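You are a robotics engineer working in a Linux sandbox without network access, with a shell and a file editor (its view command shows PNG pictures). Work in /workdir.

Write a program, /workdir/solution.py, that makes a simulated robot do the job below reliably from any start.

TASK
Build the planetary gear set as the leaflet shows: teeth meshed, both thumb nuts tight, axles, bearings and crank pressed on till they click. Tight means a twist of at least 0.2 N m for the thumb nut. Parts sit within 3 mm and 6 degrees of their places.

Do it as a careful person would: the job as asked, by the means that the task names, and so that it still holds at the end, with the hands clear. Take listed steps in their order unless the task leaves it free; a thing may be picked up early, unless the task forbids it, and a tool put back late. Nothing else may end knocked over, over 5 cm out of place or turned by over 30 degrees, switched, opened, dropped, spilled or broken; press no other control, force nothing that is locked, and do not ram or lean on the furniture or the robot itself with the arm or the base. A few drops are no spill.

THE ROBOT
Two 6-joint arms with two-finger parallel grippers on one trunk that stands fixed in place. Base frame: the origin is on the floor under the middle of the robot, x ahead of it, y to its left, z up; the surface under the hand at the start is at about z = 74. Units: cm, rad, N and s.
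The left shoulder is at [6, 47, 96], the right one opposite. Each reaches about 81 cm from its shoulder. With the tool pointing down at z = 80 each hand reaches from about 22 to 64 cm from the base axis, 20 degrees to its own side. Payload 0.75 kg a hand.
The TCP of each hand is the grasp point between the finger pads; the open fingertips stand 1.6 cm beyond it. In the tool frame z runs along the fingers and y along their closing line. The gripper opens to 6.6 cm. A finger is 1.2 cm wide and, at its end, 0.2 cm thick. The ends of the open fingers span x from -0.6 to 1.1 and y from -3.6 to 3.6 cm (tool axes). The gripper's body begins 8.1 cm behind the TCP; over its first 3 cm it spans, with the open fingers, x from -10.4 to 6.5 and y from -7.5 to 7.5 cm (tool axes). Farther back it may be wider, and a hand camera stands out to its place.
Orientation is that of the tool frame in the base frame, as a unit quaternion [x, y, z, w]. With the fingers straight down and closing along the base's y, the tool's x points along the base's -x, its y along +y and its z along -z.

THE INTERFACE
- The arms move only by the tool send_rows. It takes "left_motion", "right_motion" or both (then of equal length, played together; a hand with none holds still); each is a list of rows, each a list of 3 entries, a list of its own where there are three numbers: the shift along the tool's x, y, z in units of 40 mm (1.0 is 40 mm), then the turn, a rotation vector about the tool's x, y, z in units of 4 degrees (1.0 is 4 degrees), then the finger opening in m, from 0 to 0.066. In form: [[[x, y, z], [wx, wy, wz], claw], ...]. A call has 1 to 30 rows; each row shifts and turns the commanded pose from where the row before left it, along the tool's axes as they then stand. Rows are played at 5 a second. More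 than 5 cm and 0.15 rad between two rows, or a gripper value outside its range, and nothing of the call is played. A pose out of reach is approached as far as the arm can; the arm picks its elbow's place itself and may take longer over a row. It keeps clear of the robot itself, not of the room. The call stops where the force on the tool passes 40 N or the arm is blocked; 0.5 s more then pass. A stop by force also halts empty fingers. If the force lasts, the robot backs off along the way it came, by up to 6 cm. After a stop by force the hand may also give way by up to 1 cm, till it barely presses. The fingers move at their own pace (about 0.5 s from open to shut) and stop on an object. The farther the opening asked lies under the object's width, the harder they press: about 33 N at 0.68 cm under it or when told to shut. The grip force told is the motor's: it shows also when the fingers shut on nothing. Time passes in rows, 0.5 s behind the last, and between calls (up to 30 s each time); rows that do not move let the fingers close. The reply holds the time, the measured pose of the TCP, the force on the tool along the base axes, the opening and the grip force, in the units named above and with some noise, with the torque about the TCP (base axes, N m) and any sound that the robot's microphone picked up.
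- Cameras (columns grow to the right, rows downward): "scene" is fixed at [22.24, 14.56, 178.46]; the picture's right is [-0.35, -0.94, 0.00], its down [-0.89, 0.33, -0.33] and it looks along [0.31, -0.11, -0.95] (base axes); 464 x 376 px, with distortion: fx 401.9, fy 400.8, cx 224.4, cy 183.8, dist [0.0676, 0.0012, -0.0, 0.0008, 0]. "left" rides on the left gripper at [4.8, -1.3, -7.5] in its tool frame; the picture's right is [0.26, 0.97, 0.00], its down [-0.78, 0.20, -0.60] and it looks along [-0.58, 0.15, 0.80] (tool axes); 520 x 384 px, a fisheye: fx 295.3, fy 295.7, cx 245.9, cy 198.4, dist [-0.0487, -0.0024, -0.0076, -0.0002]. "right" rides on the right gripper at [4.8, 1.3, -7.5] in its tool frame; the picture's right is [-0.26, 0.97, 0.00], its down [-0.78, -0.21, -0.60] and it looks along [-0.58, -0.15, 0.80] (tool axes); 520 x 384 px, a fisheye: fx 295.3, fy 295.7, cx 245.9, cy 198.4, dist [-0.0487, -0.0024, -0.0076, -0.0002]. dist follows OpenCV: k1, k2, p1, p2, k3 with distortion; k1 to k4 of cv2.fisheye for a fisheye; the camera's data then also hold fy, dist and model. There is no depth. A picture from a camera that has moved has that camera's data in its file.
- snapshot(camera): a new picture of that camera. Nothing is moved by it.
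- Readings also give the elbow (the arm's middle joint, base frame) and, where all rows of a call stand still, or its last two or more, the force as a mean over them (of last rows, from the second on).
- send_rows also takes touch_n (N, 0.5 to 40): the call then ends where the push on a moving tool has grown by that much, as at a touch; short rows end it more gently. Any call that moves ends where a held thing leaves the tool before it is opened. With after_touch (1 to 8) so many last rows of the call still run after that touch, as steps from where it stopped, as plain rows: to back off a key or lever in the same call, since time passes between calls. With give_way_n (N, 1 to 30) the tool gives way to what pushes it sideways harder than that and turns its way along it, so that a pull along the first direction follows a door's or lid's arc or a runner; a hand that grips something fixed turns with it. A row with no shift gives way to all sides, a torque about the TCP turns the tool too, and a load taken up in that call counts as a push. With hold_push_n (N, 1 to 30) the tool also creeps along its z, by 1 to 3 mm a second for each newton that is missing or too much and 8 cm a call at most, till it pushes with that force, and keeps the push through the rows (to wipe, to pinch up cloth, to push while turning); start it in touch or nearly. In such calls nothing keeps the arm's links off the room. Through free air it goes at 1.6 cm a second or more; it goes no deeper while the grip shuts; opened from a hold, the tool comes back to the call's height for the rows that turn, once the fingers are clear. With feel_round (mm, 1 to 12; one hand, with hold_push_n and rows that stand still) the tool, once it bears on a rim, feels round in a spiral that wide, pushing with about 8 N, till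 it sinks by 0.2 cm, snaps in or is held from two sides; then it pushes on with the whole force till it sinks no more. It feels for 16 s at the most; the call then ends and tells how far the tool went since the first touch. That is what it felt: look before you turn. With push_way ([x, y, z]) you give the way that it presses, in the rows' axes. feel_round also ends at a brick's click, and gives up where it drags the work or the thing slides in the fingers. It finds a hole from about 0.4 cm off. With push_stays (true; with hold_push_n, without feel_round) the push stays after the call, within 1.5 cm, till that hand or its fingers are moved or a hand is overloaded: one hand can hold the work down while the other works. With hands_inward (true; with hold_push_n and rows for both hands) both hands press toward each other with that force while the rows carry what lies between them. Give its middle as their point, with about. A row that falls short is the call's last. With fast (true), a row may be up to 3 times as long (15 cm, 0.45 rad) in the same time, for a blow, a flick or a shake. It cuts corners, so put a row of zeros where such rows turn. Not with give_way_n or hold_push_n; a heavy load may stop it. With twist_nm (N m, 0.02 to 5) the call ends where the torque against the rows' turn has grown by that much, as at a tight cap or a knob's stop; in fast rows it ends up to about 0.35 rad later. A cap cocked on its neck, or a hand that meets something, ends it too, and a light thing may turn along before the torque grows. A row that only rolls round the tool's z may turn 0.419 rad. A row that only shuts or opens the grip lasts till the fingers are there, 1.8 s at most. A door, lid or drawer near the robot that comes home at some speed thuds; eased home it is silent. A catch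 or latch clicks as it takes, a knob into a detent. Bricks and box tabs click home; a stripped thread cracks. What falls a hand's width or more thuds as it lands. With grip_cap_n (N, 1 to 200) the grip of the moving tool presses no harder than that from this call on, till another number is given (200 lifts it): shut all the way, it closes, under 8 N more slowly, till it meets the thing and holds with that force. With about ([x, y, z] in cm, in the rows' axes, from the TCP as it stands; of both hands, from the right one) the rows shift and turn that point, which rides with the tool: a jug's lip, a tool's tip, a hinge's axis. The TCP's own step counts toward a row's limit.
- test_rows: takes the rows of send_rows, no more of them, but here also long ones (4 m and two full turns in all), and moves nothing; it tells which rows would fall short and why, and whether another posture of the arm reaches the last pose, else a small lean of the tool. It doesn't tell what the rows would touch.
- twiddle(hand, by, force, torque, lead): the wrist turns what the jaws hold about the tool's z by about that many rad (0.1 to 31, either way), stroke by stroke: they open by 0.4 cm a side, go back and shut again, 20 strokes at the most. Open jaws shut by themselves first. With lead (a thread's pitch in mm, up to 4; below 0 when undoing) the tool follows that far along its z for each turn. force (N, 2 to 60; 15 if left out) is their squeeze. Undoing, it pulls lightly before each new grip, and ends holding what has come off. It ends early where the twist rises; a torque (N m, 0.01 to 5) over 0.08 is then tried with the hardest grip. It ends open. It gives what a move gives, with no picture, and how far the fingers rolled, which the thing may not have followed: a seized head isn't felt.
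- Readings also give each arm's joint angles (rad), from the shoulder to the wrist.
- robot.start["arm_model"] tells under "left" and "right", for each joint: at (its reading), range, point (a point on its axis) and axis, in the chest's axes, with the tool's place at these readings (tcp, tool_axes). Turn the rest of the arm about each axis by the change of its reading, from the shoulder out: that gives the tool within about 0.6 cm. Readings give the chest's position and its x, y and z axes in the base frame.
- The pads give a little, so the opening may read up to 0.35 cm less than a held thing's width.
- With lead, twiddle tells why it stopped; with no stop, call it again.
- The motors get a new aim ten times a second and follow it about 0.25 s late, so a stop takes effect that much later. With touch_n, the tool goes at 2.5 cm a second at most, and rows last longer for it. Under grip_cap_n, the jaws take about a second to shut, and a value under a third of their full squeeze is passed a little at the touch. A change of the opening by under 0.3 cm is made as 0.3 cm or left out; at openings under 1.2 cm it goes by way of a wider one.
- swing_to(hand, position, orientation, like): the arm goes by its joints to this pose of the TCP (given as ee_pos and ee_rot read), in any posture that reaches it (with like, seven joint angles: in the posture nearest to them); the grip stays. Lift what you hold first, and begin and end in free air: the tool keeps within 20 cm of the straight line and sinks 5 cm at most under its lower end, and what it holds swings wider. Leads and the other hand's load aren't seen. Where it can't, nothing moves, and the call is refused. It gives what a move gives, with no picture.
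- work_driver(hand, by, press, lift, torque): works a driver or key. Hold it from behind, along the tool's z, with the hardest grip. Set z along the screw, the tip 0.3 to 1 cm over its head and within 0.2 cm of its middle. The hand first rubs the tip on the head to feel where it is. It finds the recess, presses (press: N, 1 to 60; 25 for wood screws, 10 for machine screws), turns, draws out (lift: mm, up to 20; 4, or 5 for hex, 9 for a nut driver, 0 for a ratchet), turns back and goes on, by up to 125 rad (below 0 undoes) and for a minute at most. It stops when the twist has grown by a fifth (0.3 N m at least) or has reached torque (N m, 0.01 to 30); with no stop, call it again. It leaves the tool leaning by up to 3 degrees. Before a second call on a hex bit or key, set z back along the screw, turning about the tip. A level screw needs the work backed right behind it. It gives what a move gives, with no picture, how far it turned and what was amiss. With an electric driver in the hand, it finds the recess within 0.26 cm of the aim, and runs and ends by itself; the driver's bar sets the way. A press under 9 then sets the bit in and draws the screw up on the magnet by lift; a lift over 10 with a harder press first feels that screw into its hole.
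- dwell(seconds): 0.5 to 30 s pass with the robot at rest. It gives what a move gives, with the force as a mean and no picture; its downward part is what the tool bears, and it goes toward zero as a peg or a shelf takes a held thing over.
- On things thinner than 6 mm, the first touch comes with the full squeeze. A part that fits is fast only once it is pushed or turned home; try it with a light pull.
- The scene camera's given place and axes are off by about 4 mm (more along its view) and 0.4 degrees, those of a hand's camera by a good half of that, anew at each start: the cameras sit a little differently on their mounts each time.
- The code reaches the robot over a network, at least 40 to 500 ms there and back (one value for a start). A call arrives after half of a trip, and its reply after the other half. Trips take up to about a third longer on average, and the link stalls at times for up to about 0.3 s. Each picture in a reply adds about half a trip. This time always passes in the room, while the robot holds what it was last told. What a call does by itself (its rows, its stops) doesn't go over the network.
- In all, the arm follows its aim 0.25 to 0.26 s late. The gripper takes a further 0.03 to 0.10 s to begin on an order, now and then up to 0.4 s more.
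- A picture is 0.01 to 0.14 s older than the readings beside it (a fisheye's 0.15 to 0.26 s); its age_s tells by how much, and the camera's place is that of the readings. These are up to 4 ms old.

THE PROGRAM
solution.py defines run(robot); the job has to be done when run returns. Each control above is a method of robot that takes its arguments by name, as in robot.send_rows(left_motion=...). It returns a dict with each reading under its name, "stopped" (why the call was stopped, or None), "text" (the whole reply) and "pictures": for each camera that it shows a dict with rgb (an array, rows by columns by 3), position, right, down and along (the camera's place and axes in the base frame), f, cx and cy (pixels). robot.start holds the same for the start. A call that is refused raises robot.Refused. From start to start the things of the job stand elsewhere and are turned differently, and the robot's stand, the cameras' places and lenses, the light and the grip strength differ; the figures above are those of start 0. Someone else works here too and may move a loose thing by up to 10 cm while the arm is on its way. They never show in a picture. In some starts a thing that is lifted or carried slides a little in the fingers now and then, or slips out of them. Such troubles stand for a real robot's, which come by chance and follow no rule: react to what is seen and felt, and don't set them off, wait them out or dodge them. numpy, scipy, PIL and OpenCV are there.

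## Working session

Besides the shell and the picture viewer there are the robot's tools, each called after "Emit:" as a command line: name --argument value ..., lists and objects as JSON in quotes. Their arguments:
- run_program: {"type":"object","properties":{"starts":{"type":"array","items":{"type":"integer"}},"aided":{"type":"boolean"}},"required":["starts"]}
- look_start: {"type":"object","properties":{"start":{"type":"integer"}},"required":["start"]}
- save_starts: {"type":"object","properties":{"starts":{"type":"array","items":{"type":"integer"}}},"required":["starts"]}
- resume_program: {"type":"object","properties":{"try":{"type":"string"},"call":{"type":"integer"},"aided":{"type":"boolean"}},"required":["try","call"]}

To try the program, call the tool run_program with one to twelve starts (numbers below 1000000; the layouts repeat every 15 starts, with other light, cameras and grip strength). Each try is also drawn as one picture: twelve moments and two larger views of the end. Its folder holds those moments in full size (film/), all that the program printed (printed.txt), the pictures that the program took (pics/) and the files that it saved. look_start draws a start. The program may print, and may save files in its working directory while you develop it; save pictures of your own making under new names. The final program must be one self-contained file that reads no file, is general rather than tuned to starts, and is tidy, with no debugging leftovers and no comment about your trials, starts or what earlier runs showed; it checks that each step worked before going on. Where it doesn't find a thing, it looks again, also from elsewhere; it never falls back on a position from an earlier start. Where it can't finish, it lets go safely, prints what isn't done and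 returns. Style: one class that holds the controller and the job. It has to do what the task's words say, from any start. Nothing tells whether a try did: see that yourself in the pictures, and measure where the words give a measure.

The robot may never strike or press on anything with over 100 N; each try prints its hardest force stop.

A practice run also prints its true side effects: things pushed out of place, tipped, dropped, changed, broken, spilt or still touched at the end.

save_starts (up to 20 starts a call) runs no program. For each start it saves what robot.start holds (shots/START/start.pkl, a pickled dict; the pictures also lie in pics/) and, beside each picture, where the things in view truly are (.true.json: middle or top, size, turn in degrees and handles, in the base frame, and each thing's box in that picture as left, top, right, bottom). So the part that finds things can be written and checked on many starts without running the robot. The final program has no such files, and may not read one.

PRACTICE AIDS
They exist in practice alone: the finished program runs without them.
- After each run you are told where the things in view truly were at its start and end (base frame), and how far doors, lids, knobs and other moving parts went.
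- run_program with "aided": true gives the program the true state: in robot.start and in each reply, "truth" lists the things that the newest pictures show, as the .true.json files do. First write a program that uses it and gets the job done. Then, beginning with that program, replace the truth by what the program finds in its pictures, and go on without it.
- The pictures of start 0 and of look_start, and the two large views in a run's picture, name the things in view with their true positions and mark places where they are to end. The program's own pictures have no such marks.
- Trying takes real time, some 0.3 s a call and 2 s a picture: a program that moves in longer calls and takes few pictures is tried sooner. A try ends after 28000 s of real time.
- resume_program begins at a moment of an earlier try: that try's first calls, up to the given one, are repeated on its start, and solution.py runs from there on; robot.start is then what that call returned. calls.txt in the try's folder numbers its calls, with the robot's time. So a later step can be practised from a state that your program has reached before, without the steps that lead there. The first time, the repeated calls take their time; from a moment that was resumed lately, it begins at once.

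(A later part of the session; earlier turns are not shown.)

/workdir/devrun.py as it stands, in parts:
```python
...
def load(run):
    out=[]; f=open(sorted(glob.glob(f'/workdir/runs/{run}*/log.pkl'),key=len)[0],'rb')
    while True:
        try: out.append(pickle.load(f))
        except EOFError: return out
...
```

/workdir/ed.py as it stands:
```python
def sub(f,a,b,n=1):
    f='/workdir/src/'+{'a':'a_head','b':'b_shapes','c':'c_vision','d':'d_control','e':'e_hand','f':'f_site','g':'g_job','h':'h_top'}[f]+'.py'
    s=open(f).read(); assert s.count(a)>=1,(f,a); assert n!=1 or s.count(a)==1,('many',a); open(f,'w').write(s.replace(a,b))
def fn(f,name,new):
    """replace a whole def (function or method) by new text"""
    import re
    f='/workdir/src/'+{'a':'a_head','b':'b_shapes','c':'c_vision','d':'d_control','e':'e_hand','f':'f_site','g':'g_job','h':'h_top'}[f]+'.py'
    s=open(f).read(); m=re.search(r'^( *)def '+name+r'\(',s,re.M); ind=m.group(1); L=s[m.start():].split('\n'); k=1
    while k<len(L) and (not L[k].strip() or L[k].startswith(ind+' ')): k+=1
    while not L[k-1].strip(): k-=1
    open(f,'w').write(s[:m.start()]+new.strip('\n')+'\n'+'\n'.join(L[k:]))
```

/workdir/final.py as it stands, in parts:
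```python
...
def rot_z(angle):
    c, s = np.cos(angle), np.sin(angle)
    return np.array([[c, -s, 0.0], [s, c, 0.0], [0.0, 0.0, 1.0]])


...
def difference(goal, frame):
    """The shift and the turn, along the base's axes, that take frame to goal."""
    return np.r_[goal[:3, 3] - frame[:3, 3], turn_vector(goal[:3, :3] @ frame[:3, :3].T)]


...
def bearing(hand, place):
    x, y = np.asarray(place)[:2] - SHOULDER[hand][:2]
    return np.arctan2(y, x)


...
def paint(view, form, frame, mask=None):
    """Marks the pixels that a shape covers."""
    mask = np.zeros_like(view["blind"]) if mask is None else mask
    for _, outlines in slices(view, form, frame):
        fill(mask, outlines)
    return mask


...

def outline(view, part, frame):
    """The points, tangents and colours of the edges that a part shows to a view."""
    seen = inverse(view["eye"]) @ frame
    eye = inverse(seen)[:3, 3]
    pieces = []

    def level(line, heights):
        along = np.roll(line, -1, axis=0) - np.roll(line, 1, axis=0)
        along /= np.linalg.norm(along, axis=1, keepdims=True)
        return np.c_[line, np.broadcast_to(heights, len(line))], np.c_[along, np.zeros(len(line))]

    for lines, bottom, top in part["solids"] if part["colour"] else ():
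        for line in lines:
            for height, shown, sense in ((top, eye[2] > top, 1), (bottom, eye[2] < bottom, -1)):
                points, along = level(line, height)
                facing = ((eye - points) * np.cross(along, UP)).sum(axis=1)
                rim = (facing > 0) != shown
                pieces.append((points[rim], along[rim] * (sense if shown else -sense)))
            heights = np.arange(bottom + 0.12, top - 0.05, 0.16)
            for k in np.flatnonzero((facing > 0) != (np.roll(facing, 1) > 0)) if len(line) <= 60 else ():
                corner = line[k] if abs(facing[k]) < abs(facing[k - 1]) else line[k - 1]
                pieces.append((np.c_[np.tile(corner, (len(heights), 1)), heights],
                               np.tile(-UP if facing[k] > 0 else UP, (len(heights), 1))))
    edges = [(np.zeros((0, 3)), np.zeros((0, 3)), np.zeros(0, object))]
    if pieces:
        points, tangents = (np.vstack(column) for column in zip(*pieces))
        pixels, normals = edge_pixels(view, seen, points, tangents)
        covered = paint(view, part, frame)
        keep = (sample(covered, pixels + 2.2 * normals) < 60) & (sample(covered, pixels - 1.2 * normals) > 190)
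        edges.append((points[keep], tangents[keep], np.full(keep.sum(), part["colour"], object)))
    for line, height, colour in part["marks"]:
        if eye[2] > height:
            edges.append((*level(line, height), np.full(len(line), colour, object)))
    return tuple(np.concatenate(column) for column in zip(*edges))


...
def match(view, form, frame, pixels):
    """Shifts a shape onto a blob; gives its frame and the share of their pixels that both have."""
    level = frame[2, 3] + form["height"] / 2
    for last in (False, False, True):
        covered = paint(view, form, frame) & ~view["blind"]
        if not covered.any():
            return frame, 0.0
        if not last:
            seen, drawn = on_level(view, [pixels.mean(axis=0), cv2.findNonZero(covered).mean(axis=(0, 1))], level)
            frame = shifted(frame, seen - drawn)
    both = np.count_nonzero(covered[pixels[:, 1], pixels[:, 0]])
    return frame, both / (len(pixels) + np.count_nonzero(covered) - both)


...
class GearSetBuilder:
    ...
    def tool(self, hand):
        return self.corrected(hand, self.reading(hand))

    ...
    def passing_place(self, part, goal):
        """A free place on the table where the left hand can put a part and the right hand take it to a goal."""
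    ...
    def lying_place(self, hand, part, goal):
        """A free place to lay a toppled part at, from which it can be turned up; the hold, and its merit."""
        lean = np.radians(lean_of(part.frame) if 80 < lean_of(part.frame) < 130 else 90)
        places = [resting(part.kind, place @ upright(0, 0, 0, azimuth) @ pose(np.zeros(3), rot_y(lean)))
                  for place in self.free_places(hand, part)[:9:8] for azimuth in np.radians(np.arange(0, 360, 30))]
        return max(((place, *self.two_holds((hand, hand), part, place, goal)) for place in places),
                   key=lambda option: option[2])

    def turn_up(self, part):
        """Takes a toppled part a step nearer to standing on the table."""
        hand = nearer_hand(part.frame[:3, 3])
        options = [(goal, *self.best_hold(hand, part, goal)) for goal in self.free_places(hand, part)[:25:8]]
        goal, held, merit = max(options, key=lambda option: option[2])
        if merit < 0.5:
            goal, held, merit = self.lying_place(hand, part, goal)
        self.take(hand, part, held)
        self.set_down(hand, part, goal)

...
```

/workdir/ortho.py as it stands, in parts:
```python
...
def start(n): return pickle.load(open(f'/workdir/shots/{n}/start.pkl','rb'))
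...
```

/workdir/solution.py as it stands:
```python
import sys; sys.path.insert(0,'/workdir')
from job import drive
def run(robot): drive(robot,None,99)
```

View /workdir/runs/046_start125/film.png

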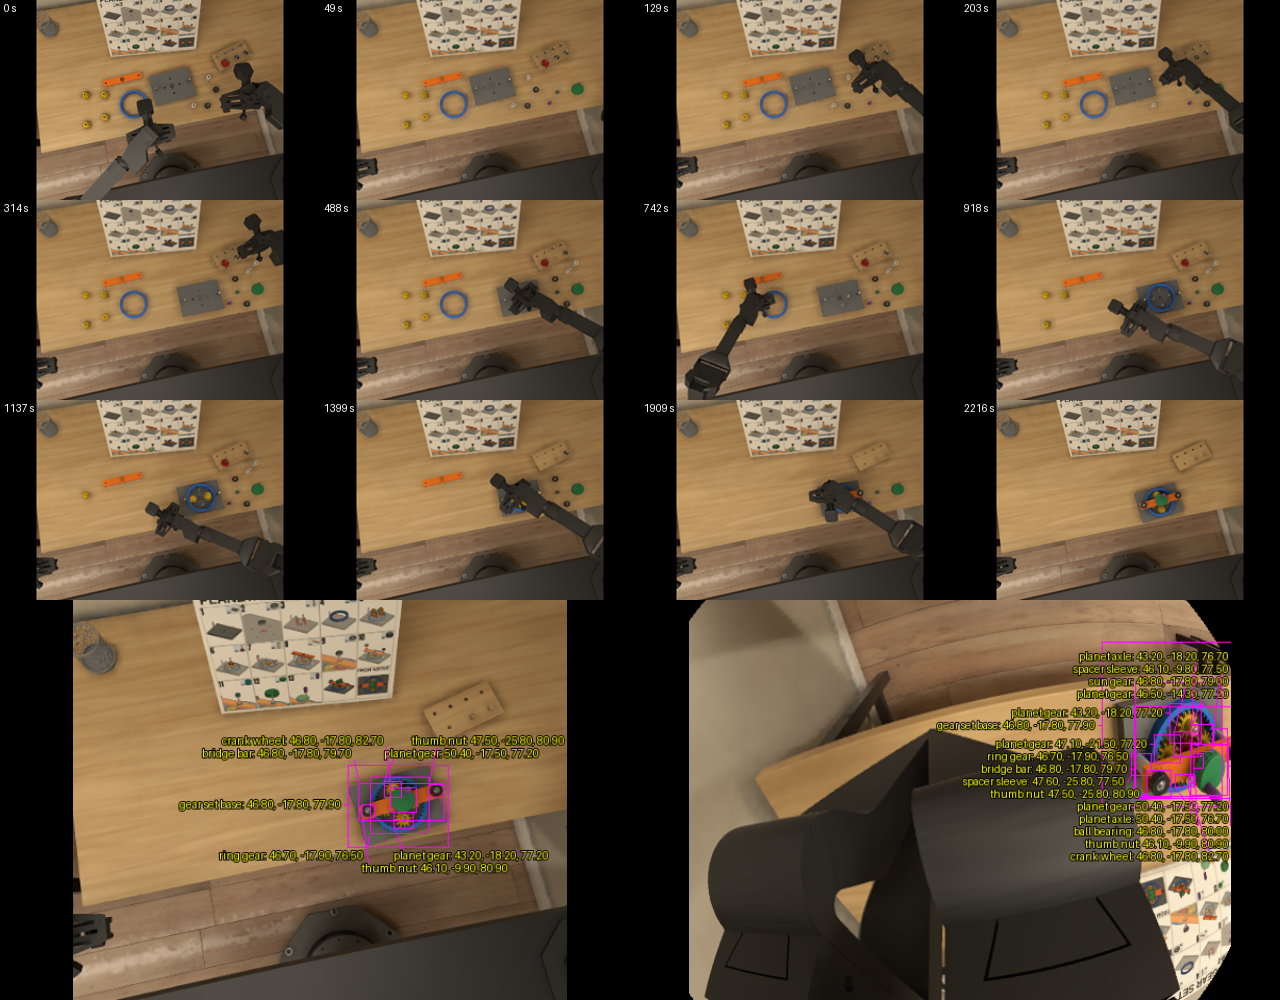

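```bash
cd /workdir && cat src/a_head.py src/f_site.py; ls src; cat build.py
```

```text
"""Builds the planetary gear set of the leaflet with two soft arms and their cameras.

Lengths are in cm, poses are 4 x 4 matrices in the base frame unless a name says otherwise.
"""
from types import SimpleNamespace

import cv2
import numpy as np
from scipy.linalg import block_diag
from scipy.optimize import least_squares
from scipy.spatial.transform import Rotation

TABLE = 74.0
# The corners of the area in which parts are looked for.
BENCH = np.array([[33.0, -66.0], [75.0, 56.0]])
# Places on the table that together show a hand its half of that area, with y counted toward its own side.
OUTLOOKS = ((48, 20), (48, 42), (62, 32), (44, 4), (62, 12), (60, 52), (68, 38))
UP = np.array([0.0, 0.0, 1.0])
SHOULDER = {"left": np.array([6.0, 47.0, 96.0]), "right": np.array([6.0, -47.0, 96.0])}
MIRROR = {"left": -1, "right": 1}
JOINT_LOW = np.array([-3.05, -1.81, 0.04, -3.05, -1.83, -3.05])
JOINT_HIGH = np.array([3.05, 1.22, 3.10, 3.05, 2.19, 3.05])
# Half the range of commands over which friction keeps each joint still (rad).
DEAD_BAND = np.array([2.3, 14.0, 7.5, 3.5, 4.0, 4.0]) * 1e-3
# The joints' stiffness (N m per rad), and those that make fine moves: waist, shoulder, wrist and roll.
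STIFFNESS = np.array([370.0, 370.0, 370.0, 130.0, 130.0, 130.0])
FINE_JOINTS = [0, 1, 4, 5]
# The middle of the fingers' ends in the tool frame, and their widest opening.
TIPS = np.array([0.3, 0.0, 1.7])
OPEN = 6.6
EXACT = 1e-4
# The fingertips travel at this height, above all that stands on the table.
SAFE = 87.0
# How far from its shoulder a hand works well with its fingers straight down.
UPRIGHT_REACH = 56.8
# How much wider than a part the fingers open to take it, and to leave it.
TAKING, LEAVING = 1.8, 1.0
# The upward force (N) that is surely more than the joints' friction.
BEARING_ON = 6.5
# A part that leans by more degrees than this has to be turned up.
TOPPLED = 50
# Raised where a step has to be begun anew; a RuntimeError ends the job.
Mishap = InterruptedError


# ---------------------------------------------------------------- geometry

def rot_z(angle):
    c, s = np.cos(angle), np.sin(angle)
    return np.array([[c, -s, 0.0], [s, c, 0.0], [0.0, 0.0, 1.0]])


def rot_y(angle):
    c, s = np.cos(angle), np.sin(angle)
    return np.array([[c, 0.0, s], [0.0, 1.0, 0.0], [-s, 0.0, c]])


def turn(vector):
    return Rotation.from_rotvec(vector).as_matrix()


def turn_vector(matrix):
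    return Rotation.from_matrix(matrix).as_rotvec()


def pose(place, axes=None):
    out = np.eye(4)
    out[:3, 3] = place
    if axes is not None:
        out[:3, :3] = axes
    return out


def upright(x, y, z=TABLE, yaw=0.0):
    return pose([x, y, z], rot_z(yaw))


def inverse(frame):
    return pose(-frame[:3, 3] @ frame[:3, :3], frame[:3, :3].T)


def apply(frame, points):
    return np.asarray(points) @ frame[:3, :3].T + frame[:3, 3]


def shifted(frame, by):
    return pose(frame[:3, 3] + by, frame[:3, :3])


def raised(frame, height):
    return shifted(frame, height * UP)


def difference(goal, frame):
    """The shift and the turn, along the base's axes, that take frame to goal."""
    return np.r_[goal[:3, 3] - frame[:3, 3], turn_vector(goal[:3, :3] @ frame[:3, :3].T)]


def moved(frame, step):
    return pose(frame[:3, 3] + step[:3], turn(step[3:]) @ frame[:3, :3])


def bridged(start, end):
    """The poses from one to another, in steps that a row may take."""
    step = difference(end, start)
    only_rolls = np.allclose(start[:3, 2:], end[:3, 2:], rtol=0, atol=1e-9)
    count = int(max(np.linalg.norm(step[:3]) / 4.8, np.linalg.norm(step[3:]) / (0.41 if only_rolls else 0.145))) + 1
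    return [moved(start, step * (k + 1) / count) for k in range(count)]


def yaw_of(frame):
    return np.arctan2(frame[1, 0] - frame[0, 1], frame[0, 0] + frame[1, 1])


def lean_of(frame):
    """The angle between a frame's z and the vertical, in degrees."""
    return np.degrees(np.arccos(np.clip(frame[2, 2], -1, 1)))


def levelled(frame):
    return upright(*frame[:3, 3], yaw_of(frame))


def wrap(angle, period=2 * np.pi):
    return (angle + period / 2) % period - period / 2


def heading(angle):
    return np.array([np.cos(angle), np.sin(angle), 0.0])


def apart(a, b):
    """The level distance of two places."""
    return np.linalg.norm(np.asarray(a)[..., :2] - np.asarray(b)[..., :2], axis=-1)


def hand_pose(tips, azimuth, tilt=0.0):
    """The tool with its fingertips at a place, facing the azimuth and pointing ahead by the tilt."""
    axes = rot_z(azimuth) @ rot_y(np.pi - tilt)
    return pose(np.asarray(tips) - axes @ TIPS, axes)


def bearing(hand, place):
    x, y = np.asarray(place)[:2] - SHOULDER[hand][:2]
    return np.arctan2(y, x)


def nearer_hand(place):
    """The hand that has the shorter way to a place, with a leaning to the right one, which does the mounting."""
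    return min(SHOULDER, key=lambda hand: apart(place, SHOULDER[hand]) - 4 * MIRROR[hand])


def arm_pose(hand, joints):
    m = MIRROR[hand]
    waist = rot_z(m * joints[0])
    forearm = waist @ rot_y(joints[1] + joints[2])
    wrist = SHOULDER[hand] + waist @ rot_y(joints[1]) @ [5.955, 0.0, 30.0] + 30.0 * forearm[:, 2]
    axes = forearm @ rot_z(m * joints[3]) @ rot_y(joints[4]) @ rot_z(m * joints[5])
    return pose(wrist + 19.98 * axes[:, 2], axes)


def arm_joints(hand, tool):
    """The joints that reach a pose with elbow up and wrist bent down, or None."""
    m = MIRROR[hand]
    wrist = tool[:3, 3] - 19.98 * tool[:3, 2] - SHOULDER[hand]
    upper, crook = np.hypot(5.955, 30.0), np.arctan2(5.955, 30.0)
    cosine = (wrist @ wrist - upper ** 2 - 30.0 ** 2) / (2 * upper * 30.0)
    if abs(cosine) > 1:
        return None
    elbow, waist = np.arccos(cosine), np.arctan2(wrist[1], wrist[0])
    pitch = (np.arctan2(np.hypot(wrist[0], wrist[1]), wrist[2])
             - np.arctan2(30.0 * np.sin(elbow), upper + 30.0 * cosine))
    rest = (rot_z(waist) @ rot_y(pitch + elbow)).T @ tool[:3, :3]
    return np.array([m * waist, pitch - crook, elbow + crook, m * np.arctan2(rest[1, 2], rest[0, 2]),
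                     np.arccos(np.clip(rest[2, 2], -1, 1)), m * np.arctan2(rest[2, 1], -rest[2, 0])])


def strain_of(joints):
    """Nothing for a posture well away from the joints' ends and from straight ones; endless for one too near."""
    if joints is None:
        return np.inf
    slack = min(joints[2] - 0.5, joints[4] - 0.2, 1.7 - abs(joints[3]),
                np.min(joints - JOINT_LOW) - 0.05, np.min(JOINT_HIGH - joints + [0, 0.15, 0, 0, 0, 0]) - 0.2)
    return np.inf if slack < 0 or joints[1] > JOINT_HIGH[1] - 0.06 else 6 * max(0.28 - slack, 0)



    # ------------------------------------------------------------ bringing the plate within reach

    def plate_state(self):
        return np.r_[self.plate.frame[:2, 3], yaw_of(self.plate.frame)]

    def site_fault(self, states):
        """By how much the plate's seats lie beyond the upright right hand, or its corners over the table's edge."""
        posts, axles = (np.abs(plate_points(states, seats) - complex(*SHOULDER["right"][:2])).max(axis=-1)
                        for seats in (POSTS, AXLES))
        return np.maximum(np.maximum(posts, axles - 1.2) - UPRIGHT_REACH,
                          self.front - plate_points(states, PLATE_CORNERS).real.min(axis=-1))

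    def plan_pulls(self, count=5000):
        """Tries series of pulls at the posts; gives the best one's first post and goal, and the ways of its pulls."""
        draw, shoulder = np.random.default_rng(0).uniform, complex(*SHOULDER["right"][:2])
        azimuth = draw(0.45, 0.85, count)
        middle = shoulder + draw(47, 55, count) * np.exp(1j * azimuth)
        axis = POSTS[0, 0] * np.exp(1j * (azimuth + draw(-2.6, -1.0, count)))
        axis *= np.sign((axis * np.exp(-1j * self.plate_state()[2])).real)
        side = np.sign(draw(-1, 1, count))
        states, cost, ways, plans = np.tile(self.plate_state(), (count, 1)), np.zeros(count), [], []
        gaps = {id(part): np.full(count, 9.0) for part in self.others(self.plate) if part.kind not in RACK}
        for number in range(3):
            post = states[:, 0] + 1j * states[:, 1] + side * POSTS[0, 0] * np.exp(1j * states[:, 2])
            goal = post + (middle + side * axis - post) * np.minimum(draw(0.4, 1.6 + number, count), 1.1)
            first = first if number else (side, goal)
            ways.append(pulled(states, side, goal))
            states, side, far = ways[-1][:, -1], -side, np.abs(post - shoulder)
            cost = cost + 1 + 0.03 * np.abs(goal - post) + 0.1 * np.maximum(far - UPRIGHT_REACH, 0) + 99 * (far > 69)
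            cost += 10 * np.maximum(self.front - plate_points(ways[-1], PLATE_CORNERS).real.min(axis=(1, 2)), 0)
            total = cost + 10 * np.maximum(self.site_fault(states) + 0.8, 0)
            for part in self.others(self.plate):
                if id(part) in gaps:
                    gaps[id(part)] = np.minimum(gaps[id(part)], plate_gap(ways[-1], part))
                    lack = np.maximum(CLEAR - gaps[id(part)], 0)
                    total += 2.5 * (lack > 0) if part.kind in SMALL else 3 * lack ** 2
            best = np.argmin(total)
            plans.append((total[best], int(first[0][best] < 0), first[1][best], [way[best] for way in ways]))
        self.trace("plan", [round(plan[0], 1) for plan in plans])
        return min(plans, key=lambda plan: plan[0])[1:]

    def put_aside(self, part, ways):
        """Moves a small part to a free place off the plate's ways."""
        place = self.free_places("right", part, ways)[0]
        self.fetch(part, place)
        self.set_down("right", part, place)

    def pull(self, plate, index, goal):
        """Draws the plate over the table by one of its posts."""
        hand, post = "right", new_part("post", plate.frame @ pose(POSTS[index]))
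        end = upright(goal.real, goal.imag, TABLE, yaw_of(post.frame))
        held = self.best_hold(hand, post, end)[0]
        if held is None:
            raise RuntimeError("the base plate is out of reach")
        tool = self.planned_pose(hand, post, held, post.frame, TAKING)
        self.travel(hand, raised(tool, POST_TOP + 1 - GRIPS["post"][0]), 3.0)
        self.measure_plate(self.look(hand))
        spot = apply(plate.frame, POSTS[index])
        tool = shifted(tool, spot - post.frame[:3, 3])
        self.go(hand, raised(tool, 1.0), pace=1.5)
        self.come_down(hand, apply(tool, TIPS), within=0.2)
        if abs(self.grip(hand, 0) - GRIPS["post"][1]) < 0.4:
            way = (end[:3, 3] - spot) * [1, 1, 0]
            stages = [shifted(self.tool(hand), share * way) for share in np.linspace(1, 0, 21)]
            farthest = min(stages, key=lambda tool: self.strain(hand, tool) == np.inf)
            self.go(hand, farthest, pace=0.8, free=False, rest=1)
            self.trace("pulled", self.tips(hand) - end[:3, 3], self.reply[hand + "_force"])
            reached = (self.tool(hand) @ held)[:2, 3] @ [1, 1j]
            x, y, yaw = pulled(self.plate_state()[None], 1 - 2 * index, reached)[0, -1]
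            self.put_plate(upright(x, y, TABLE, yaw))
            self.push(hand, 0)
        self.grip(hand, 3.0)
        self.go(hand, self.within_reach(hand, raised(self.tool(hand), 6)), pace=1.5)
        self.claw[hand] = OPEN
        self.take_stock(self.find_plate())
        self.trace("plate", self.plate_state() * [1, 1, 57.3], self.site_fault(self.plate_state()))

    def bring_plate_near(self):
        for _ in range(9):
            if self.site_fault(self.plate_state()) < 0:
                return
            index, goal, ways = self.plan_pulls()
            for part in self.others(self.plate):
                if part.kind in SMALL and plate_gap(ways[0], part) < CLEAR:
                    self.persist(self.put_aside, part, ways)
            self.persist(self.pull, self.plate, index, goal)
        raise RuntimeError("the base plate can't be brought within reach")
a_head.py
b_shapes.py
c_vision.py
d_control.py
e_hand.py
f_site.py
g_job.py
h_top.py
"""gear.py: with traces (dev); final.py: without."""
import glob,re
s=''.join(open(f).read() for f in sorted(glob.glob('/workdir/src/*.py')))
open('/workdir/gear.py','w').write(s+'\n\nGearSetBuilder.trace = lambda self, *words: None\n')
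open('/workdir/final.py','w').write(''.join(l for l in s.splitlines(True) if not l.strip().startswith(('self.trace(','self.debug'))))
```

```bash
cd /workdir && ls shots | tr '\n' ' '; python3 - <<'EOF'
import pickle,numpy as np,cv2,os
rows=[]
for s in (5,28,20):
    if not os.path.exists(f'shots/{s}/start.pkl'): print('no',s); continue
    st=pickle.load(open(f'shots/{s}/start.pkl','rb')); row=[]
    for c in ('scene','left','right'):
        im=np.asarray(st['pictures'][c]['rgb']); print(s,c,im.shape,im.mean(axis=(0,1)).round(1),im.std(axis=(0,1)).round(1),im.min(),im.max())
        b=cv2.GaussianBlur(im.astype(np.float32),(0,0),6); b=(b-b.mean())/(b.std()+1e-6)*45+128
        row+= [cv2.resize(im[...,::-1],(260,192),interpolation=cv2.INTER_NEAREST),cv2.resize(np.clip(b,0,255).astype(np.uint8)[...,::-1],(260,192))]
    rows.append(np.hstack(row))
cv2.imwrite('v/n.png',np.vstack(rows))
EOF
```

```text
0 1 10 11 12 13 14 15 16 17 18 19 2 20 21 22 23 24 25 26 27 28 29 3 35 4 5 50 6 65 7 8 9 5 scene (376, 464, 3) [0.5 0.5 0.5] [0.8 0.8 0.8] 0 6
5 left (384, 520, 3) [0.5 0.5 0.5] [0.8 0.8 0.8] 0 7
5 right (384, 520, 3) [0.3 0.3 0.3] [0.6 0.6 0.6] 0 5
28 scene (376, 464, 3) [0.4 0.3 0.3] [0.6 0.6 0.6] 0 4
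28 left (384, 520, 3) [0.4 0.4 0.4] [0.6 0.6 0.6] 0 5
28 right (384, 520, 3) [0.5 0.5 0.5] [0.7 0.8 0.8] 0 6
20 scene (376, 464, 3) [166.3 139.7 108.8] [66.3 54.9 44.2] 0 255
20 left (384, 520, 3) [166.1 143.  113.5] [80.1 70.9 60.7] 0 255
20 right (384, 520, 3) [148.8 128.4 103.2] [73.1 64.7 54.6] 0 255
```

View /workdir/v/n.png

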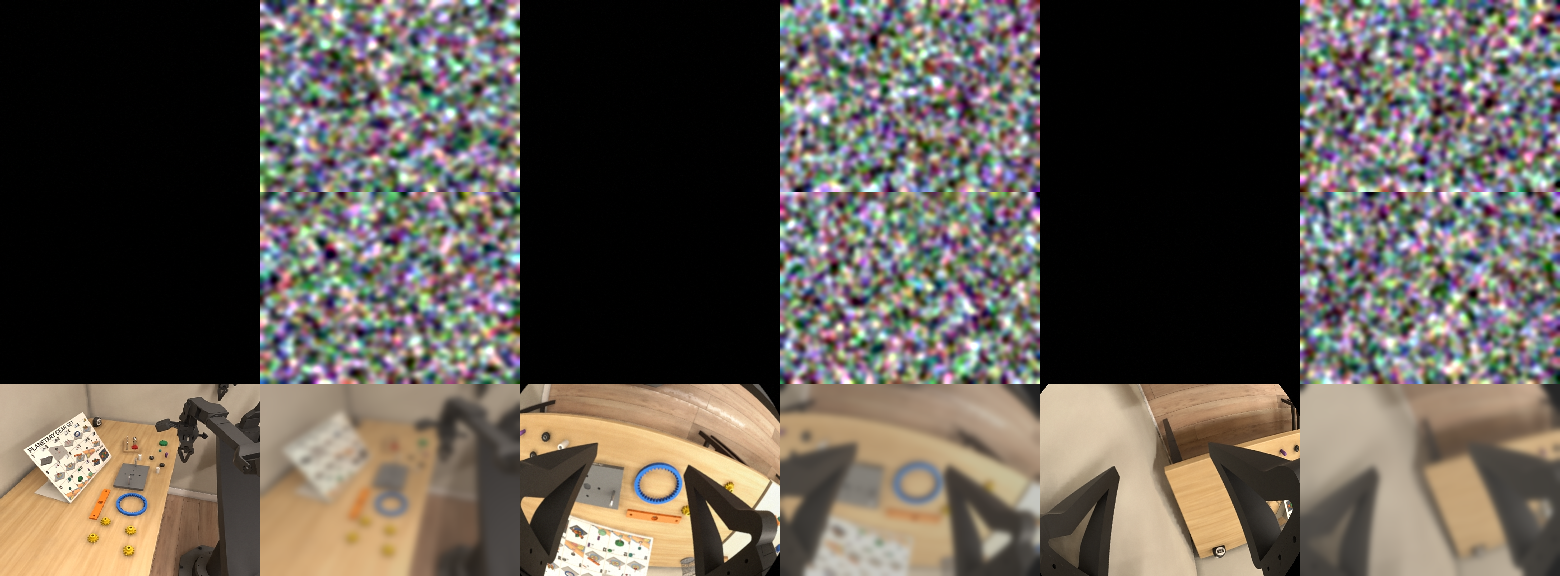

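```bash
cd /workdir && python3 - <<'EOF'
import glob
s=''.join(open(f).read() for f in sorted(glob.glob('src/*.py'))).split('\n')
for i,l in enumerate(s):
    if l.strip().startswith(('self.trace(','self.debug')) and ' = ' in s[i-1]: print(i,s[i-1].strip()[:110],'||',s[i+1].strip()[:50])
EOF
grep -n -i "trace(\|debug\|open(\|import \|start [0-9]\|run [0-9]\|trial\b" final.py; python3 -m pyflakes final.py 2>&1 | head
```

```text
973 self.lead[hand] = np.clip(-self.sag[hand], -DEAD_BAND, DEAD_BAND) || if self.carried and self.opening(self.working) < 0
1073 self.sag[hand] = self.sag[hand] + self.motor_joints(hand, self.aim[hand]) - before || 
1145 frame, found, count, _ = max(fits, key=lambda fit: fit[1]) || if found > share and count >= least:
1156 fits = [fit_part(view, form, raised(part.frame, -slide), doubt) for slide in np.arange(0, 1.3, 0.25)] || frame, share, count, _ = max(fits, key=lambda fit:
1195 frame, share, count, left = fit_edges(view, lambda _: edges, self.plate.frame, doubt, search, blind) || self.debug = edges, blind, left
1262 self.plate.frame = upright(fit.x[0], fit.x[1], TABLE, fit.x[2]) || return np.sqrt(np.mean(fit.fun[18:] ** 2))
1326 part = min(fitting, key=lambda part: apart(part.frame[:3, 3], frame[:3, 3])) || part.frame, part.lost = frame, False
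1530 miss = -difference(mouth, self.tool(hand) @ held) || self.sag[hand] = sag
1545 after = apply(self.tool(hand), point)[2] || tries += after > now - 0.05
1760 goal, held, merit = max(options, key=lambda option: option[2]) || if merit < 0.5:
1775 held, merit = self.best_hold("right", part, goal) || if merit > 3 or (held is not None and part.frame[1
1780 place, held, merit = self.passing_place(part, goal) || if place is not None:
1826 miss = place - apply(self.tool(hand), point) || if np.hypot(*miss[:2]) < 0.08 and (miss[2] > -0.06
1986 angle = peg_turn(view, crank.frame) || crank.frame = crank.frame @ upright(0, 0, 0, angle
2133 frame, merit = self.locate(part, self.look_round(part, place, 89), place, 13) || if merit > 0.3:
2139 frame, merit = self.locate(part, self.look_round(part, middle, height), middle, 2.5) || if merit > (0.42 if part.kind == "axle" else 0.55)
5:from types import SimpleNamespace
7:import cv2
8:import numpy as np
9:from scipy.linalg import block_diag
10:from scipy.optimize import least_squares
11:from scipy.spatial.transform import Rotation
1295:                trial = new_part(kind, frame)
1296:                sure = self.spot(view, trial, 0.5, 5, share=0.7, least=40)
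1297:                frame = upright(*trial.frame[:2, 3], frame[2, 3], yaw_of(trial.frame))
python3.13: No module named pyflakes
```

```bash
cd /workdir && cat > e7.py <<'EOF'
from ed import *
sub('e','''            miss = -difference(mouth, self.tool(hand) @ held)
            self.trace("rub", 10 * miss[:3] @ rot_z(bearing(hand, mouth[:3, 3])), np.degrees(miss[3:]), self.reply[hand + "_force"])
''','''            self.trace("rub", 10 * (miss := -difference(mouth, self.tool(hand) @ held))[:3] @ rot_z(bearing(hand, mouth[:3, 3])), np.degrees(miss[3:]), self.reply[hand + "_force"])
''')
sub('g','''            place, held, merit = self.passing_place(part, goal)
            self.trace("pass", part.kind, merit)
''','''            place, held, _ = self.passing_place(part, goal)
            self.trace("pass", part.kind, _)
''')
sub('g','goal, held, merit = self.lying_place(hand, part, goal)','goal, held, _ = self.lying_place(hand, part, goal)')
sub('c','''def outline(view, part, frame):
    """The points, tangents and colours of the edges that a part shows to a view."""''','''def outline(view, form, frame):
    """The points, tangents and colours of the edges that a shape shows to a view."""''')
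sub('c','in part["solids"] if part["colour"] else ()','in form["solids"] if form["colour"] else ()')
sub('c','covered = paint(view, part, frame)\n        keep','covered = paint(view, form, frame)\n        keep')
sub('c','keep.sum(), part["colour"], object','keep.sum(), form["colour"], object')
sub('c','in part["marks"]:','in form["marks"]:')
EOF
python3 e7.py && python3 build.py && python3 lint.py && timeout 500 python3 mock.py 046_start121 2>&1 | tail -2; python3 - <<'EOF'
import ast,builtins,symtable
src=open('/workdir/final.py').read()
top=symtable.symtable(src,'f','exec'); names={s.get_name() for s in top.get_symbols() if s.is_assigned() or s.is_imported() or s.is_namespace()}
def walk(t):
    for s in t.get_symbols():
        if s.is_global() and s.is_referenced() and s.get_name() not in names and not hasattr(builtins,s.get_name()): print('UNDEFINED',t.get_name(),s.get_name())
        if t.get_type()=='function' and s.is_local() and not s.is_referenced() and not s.get_name().startswith(('_','.')) and not any(s.get_name() in [x.get_name() for x in c.get_symbols()] for c in t.get_children()): print('unused',t.get_name(),s.get_name())
    for c in t.get_children(): walk(c)
walk(top)
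print(max(map(len,src.split('\n'))), src.count('\n\n\n\n'))
EOF
cp final.py solution.py; cp final.py final_047.py; tail -5 solution.py
```

```text
unused top ['run']
unused methods ['__init__'] dups set()
clash set() unknown set()
046_start121 19 ok 793 j5 0.34 21s be12 ax24 ax20 ax24 ax24 pl12 pl16 pl12 pl16 pl12 pl16 pl20 pl16 br12 be16 []
unused polygon spacing
unused toothed tooth
unused room points
unused holds_of height
unused finger_sections opening
unused finger_sections side
unused hand_points hand
unused hand_points sections
unused lambda g
unused lambda light
unused lambda g
unused lambda g
unused lambda b
unused lambda light
unused lambda light
unused lambda b
unused lambda light
unused lambda g
unused lambda light
unused lambda b
unused lambda light
unused lambda light
unused genexpr z
unused peg_turn facing
unused vivid view
unused rack_frame sun
unused rack_frame steel
unused rack_frame x
unused rack_frame y
unused rack_frame z
unused jacobian here
unused outlook back
unused outlook azimuth
unused outlook above
unused spot search
unused spot doubt
unused spot blind
unused spot form
unused spot_held self
unused spot_held form
unused spot_held doubt
unused assembly axles
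unused loose kind
unused others part
unused take_stock gone
unused unseen self
unused passing_place part
unused passing_place goal
unused free_places hand
unused free_places ys
unused insist self
unused hook tips
unused pull way
unused built kind
unused lying_place lean
unused sockets self
unused locate colour
unused locate grounds
unused look_round turned
120 0
        print("Not mounted: " + ", ".join(kind for kind, _, _ in steps) + "." if steps else "The gear set is built.")


def run(robot):
    GearSetBuilder(robot).build()
```

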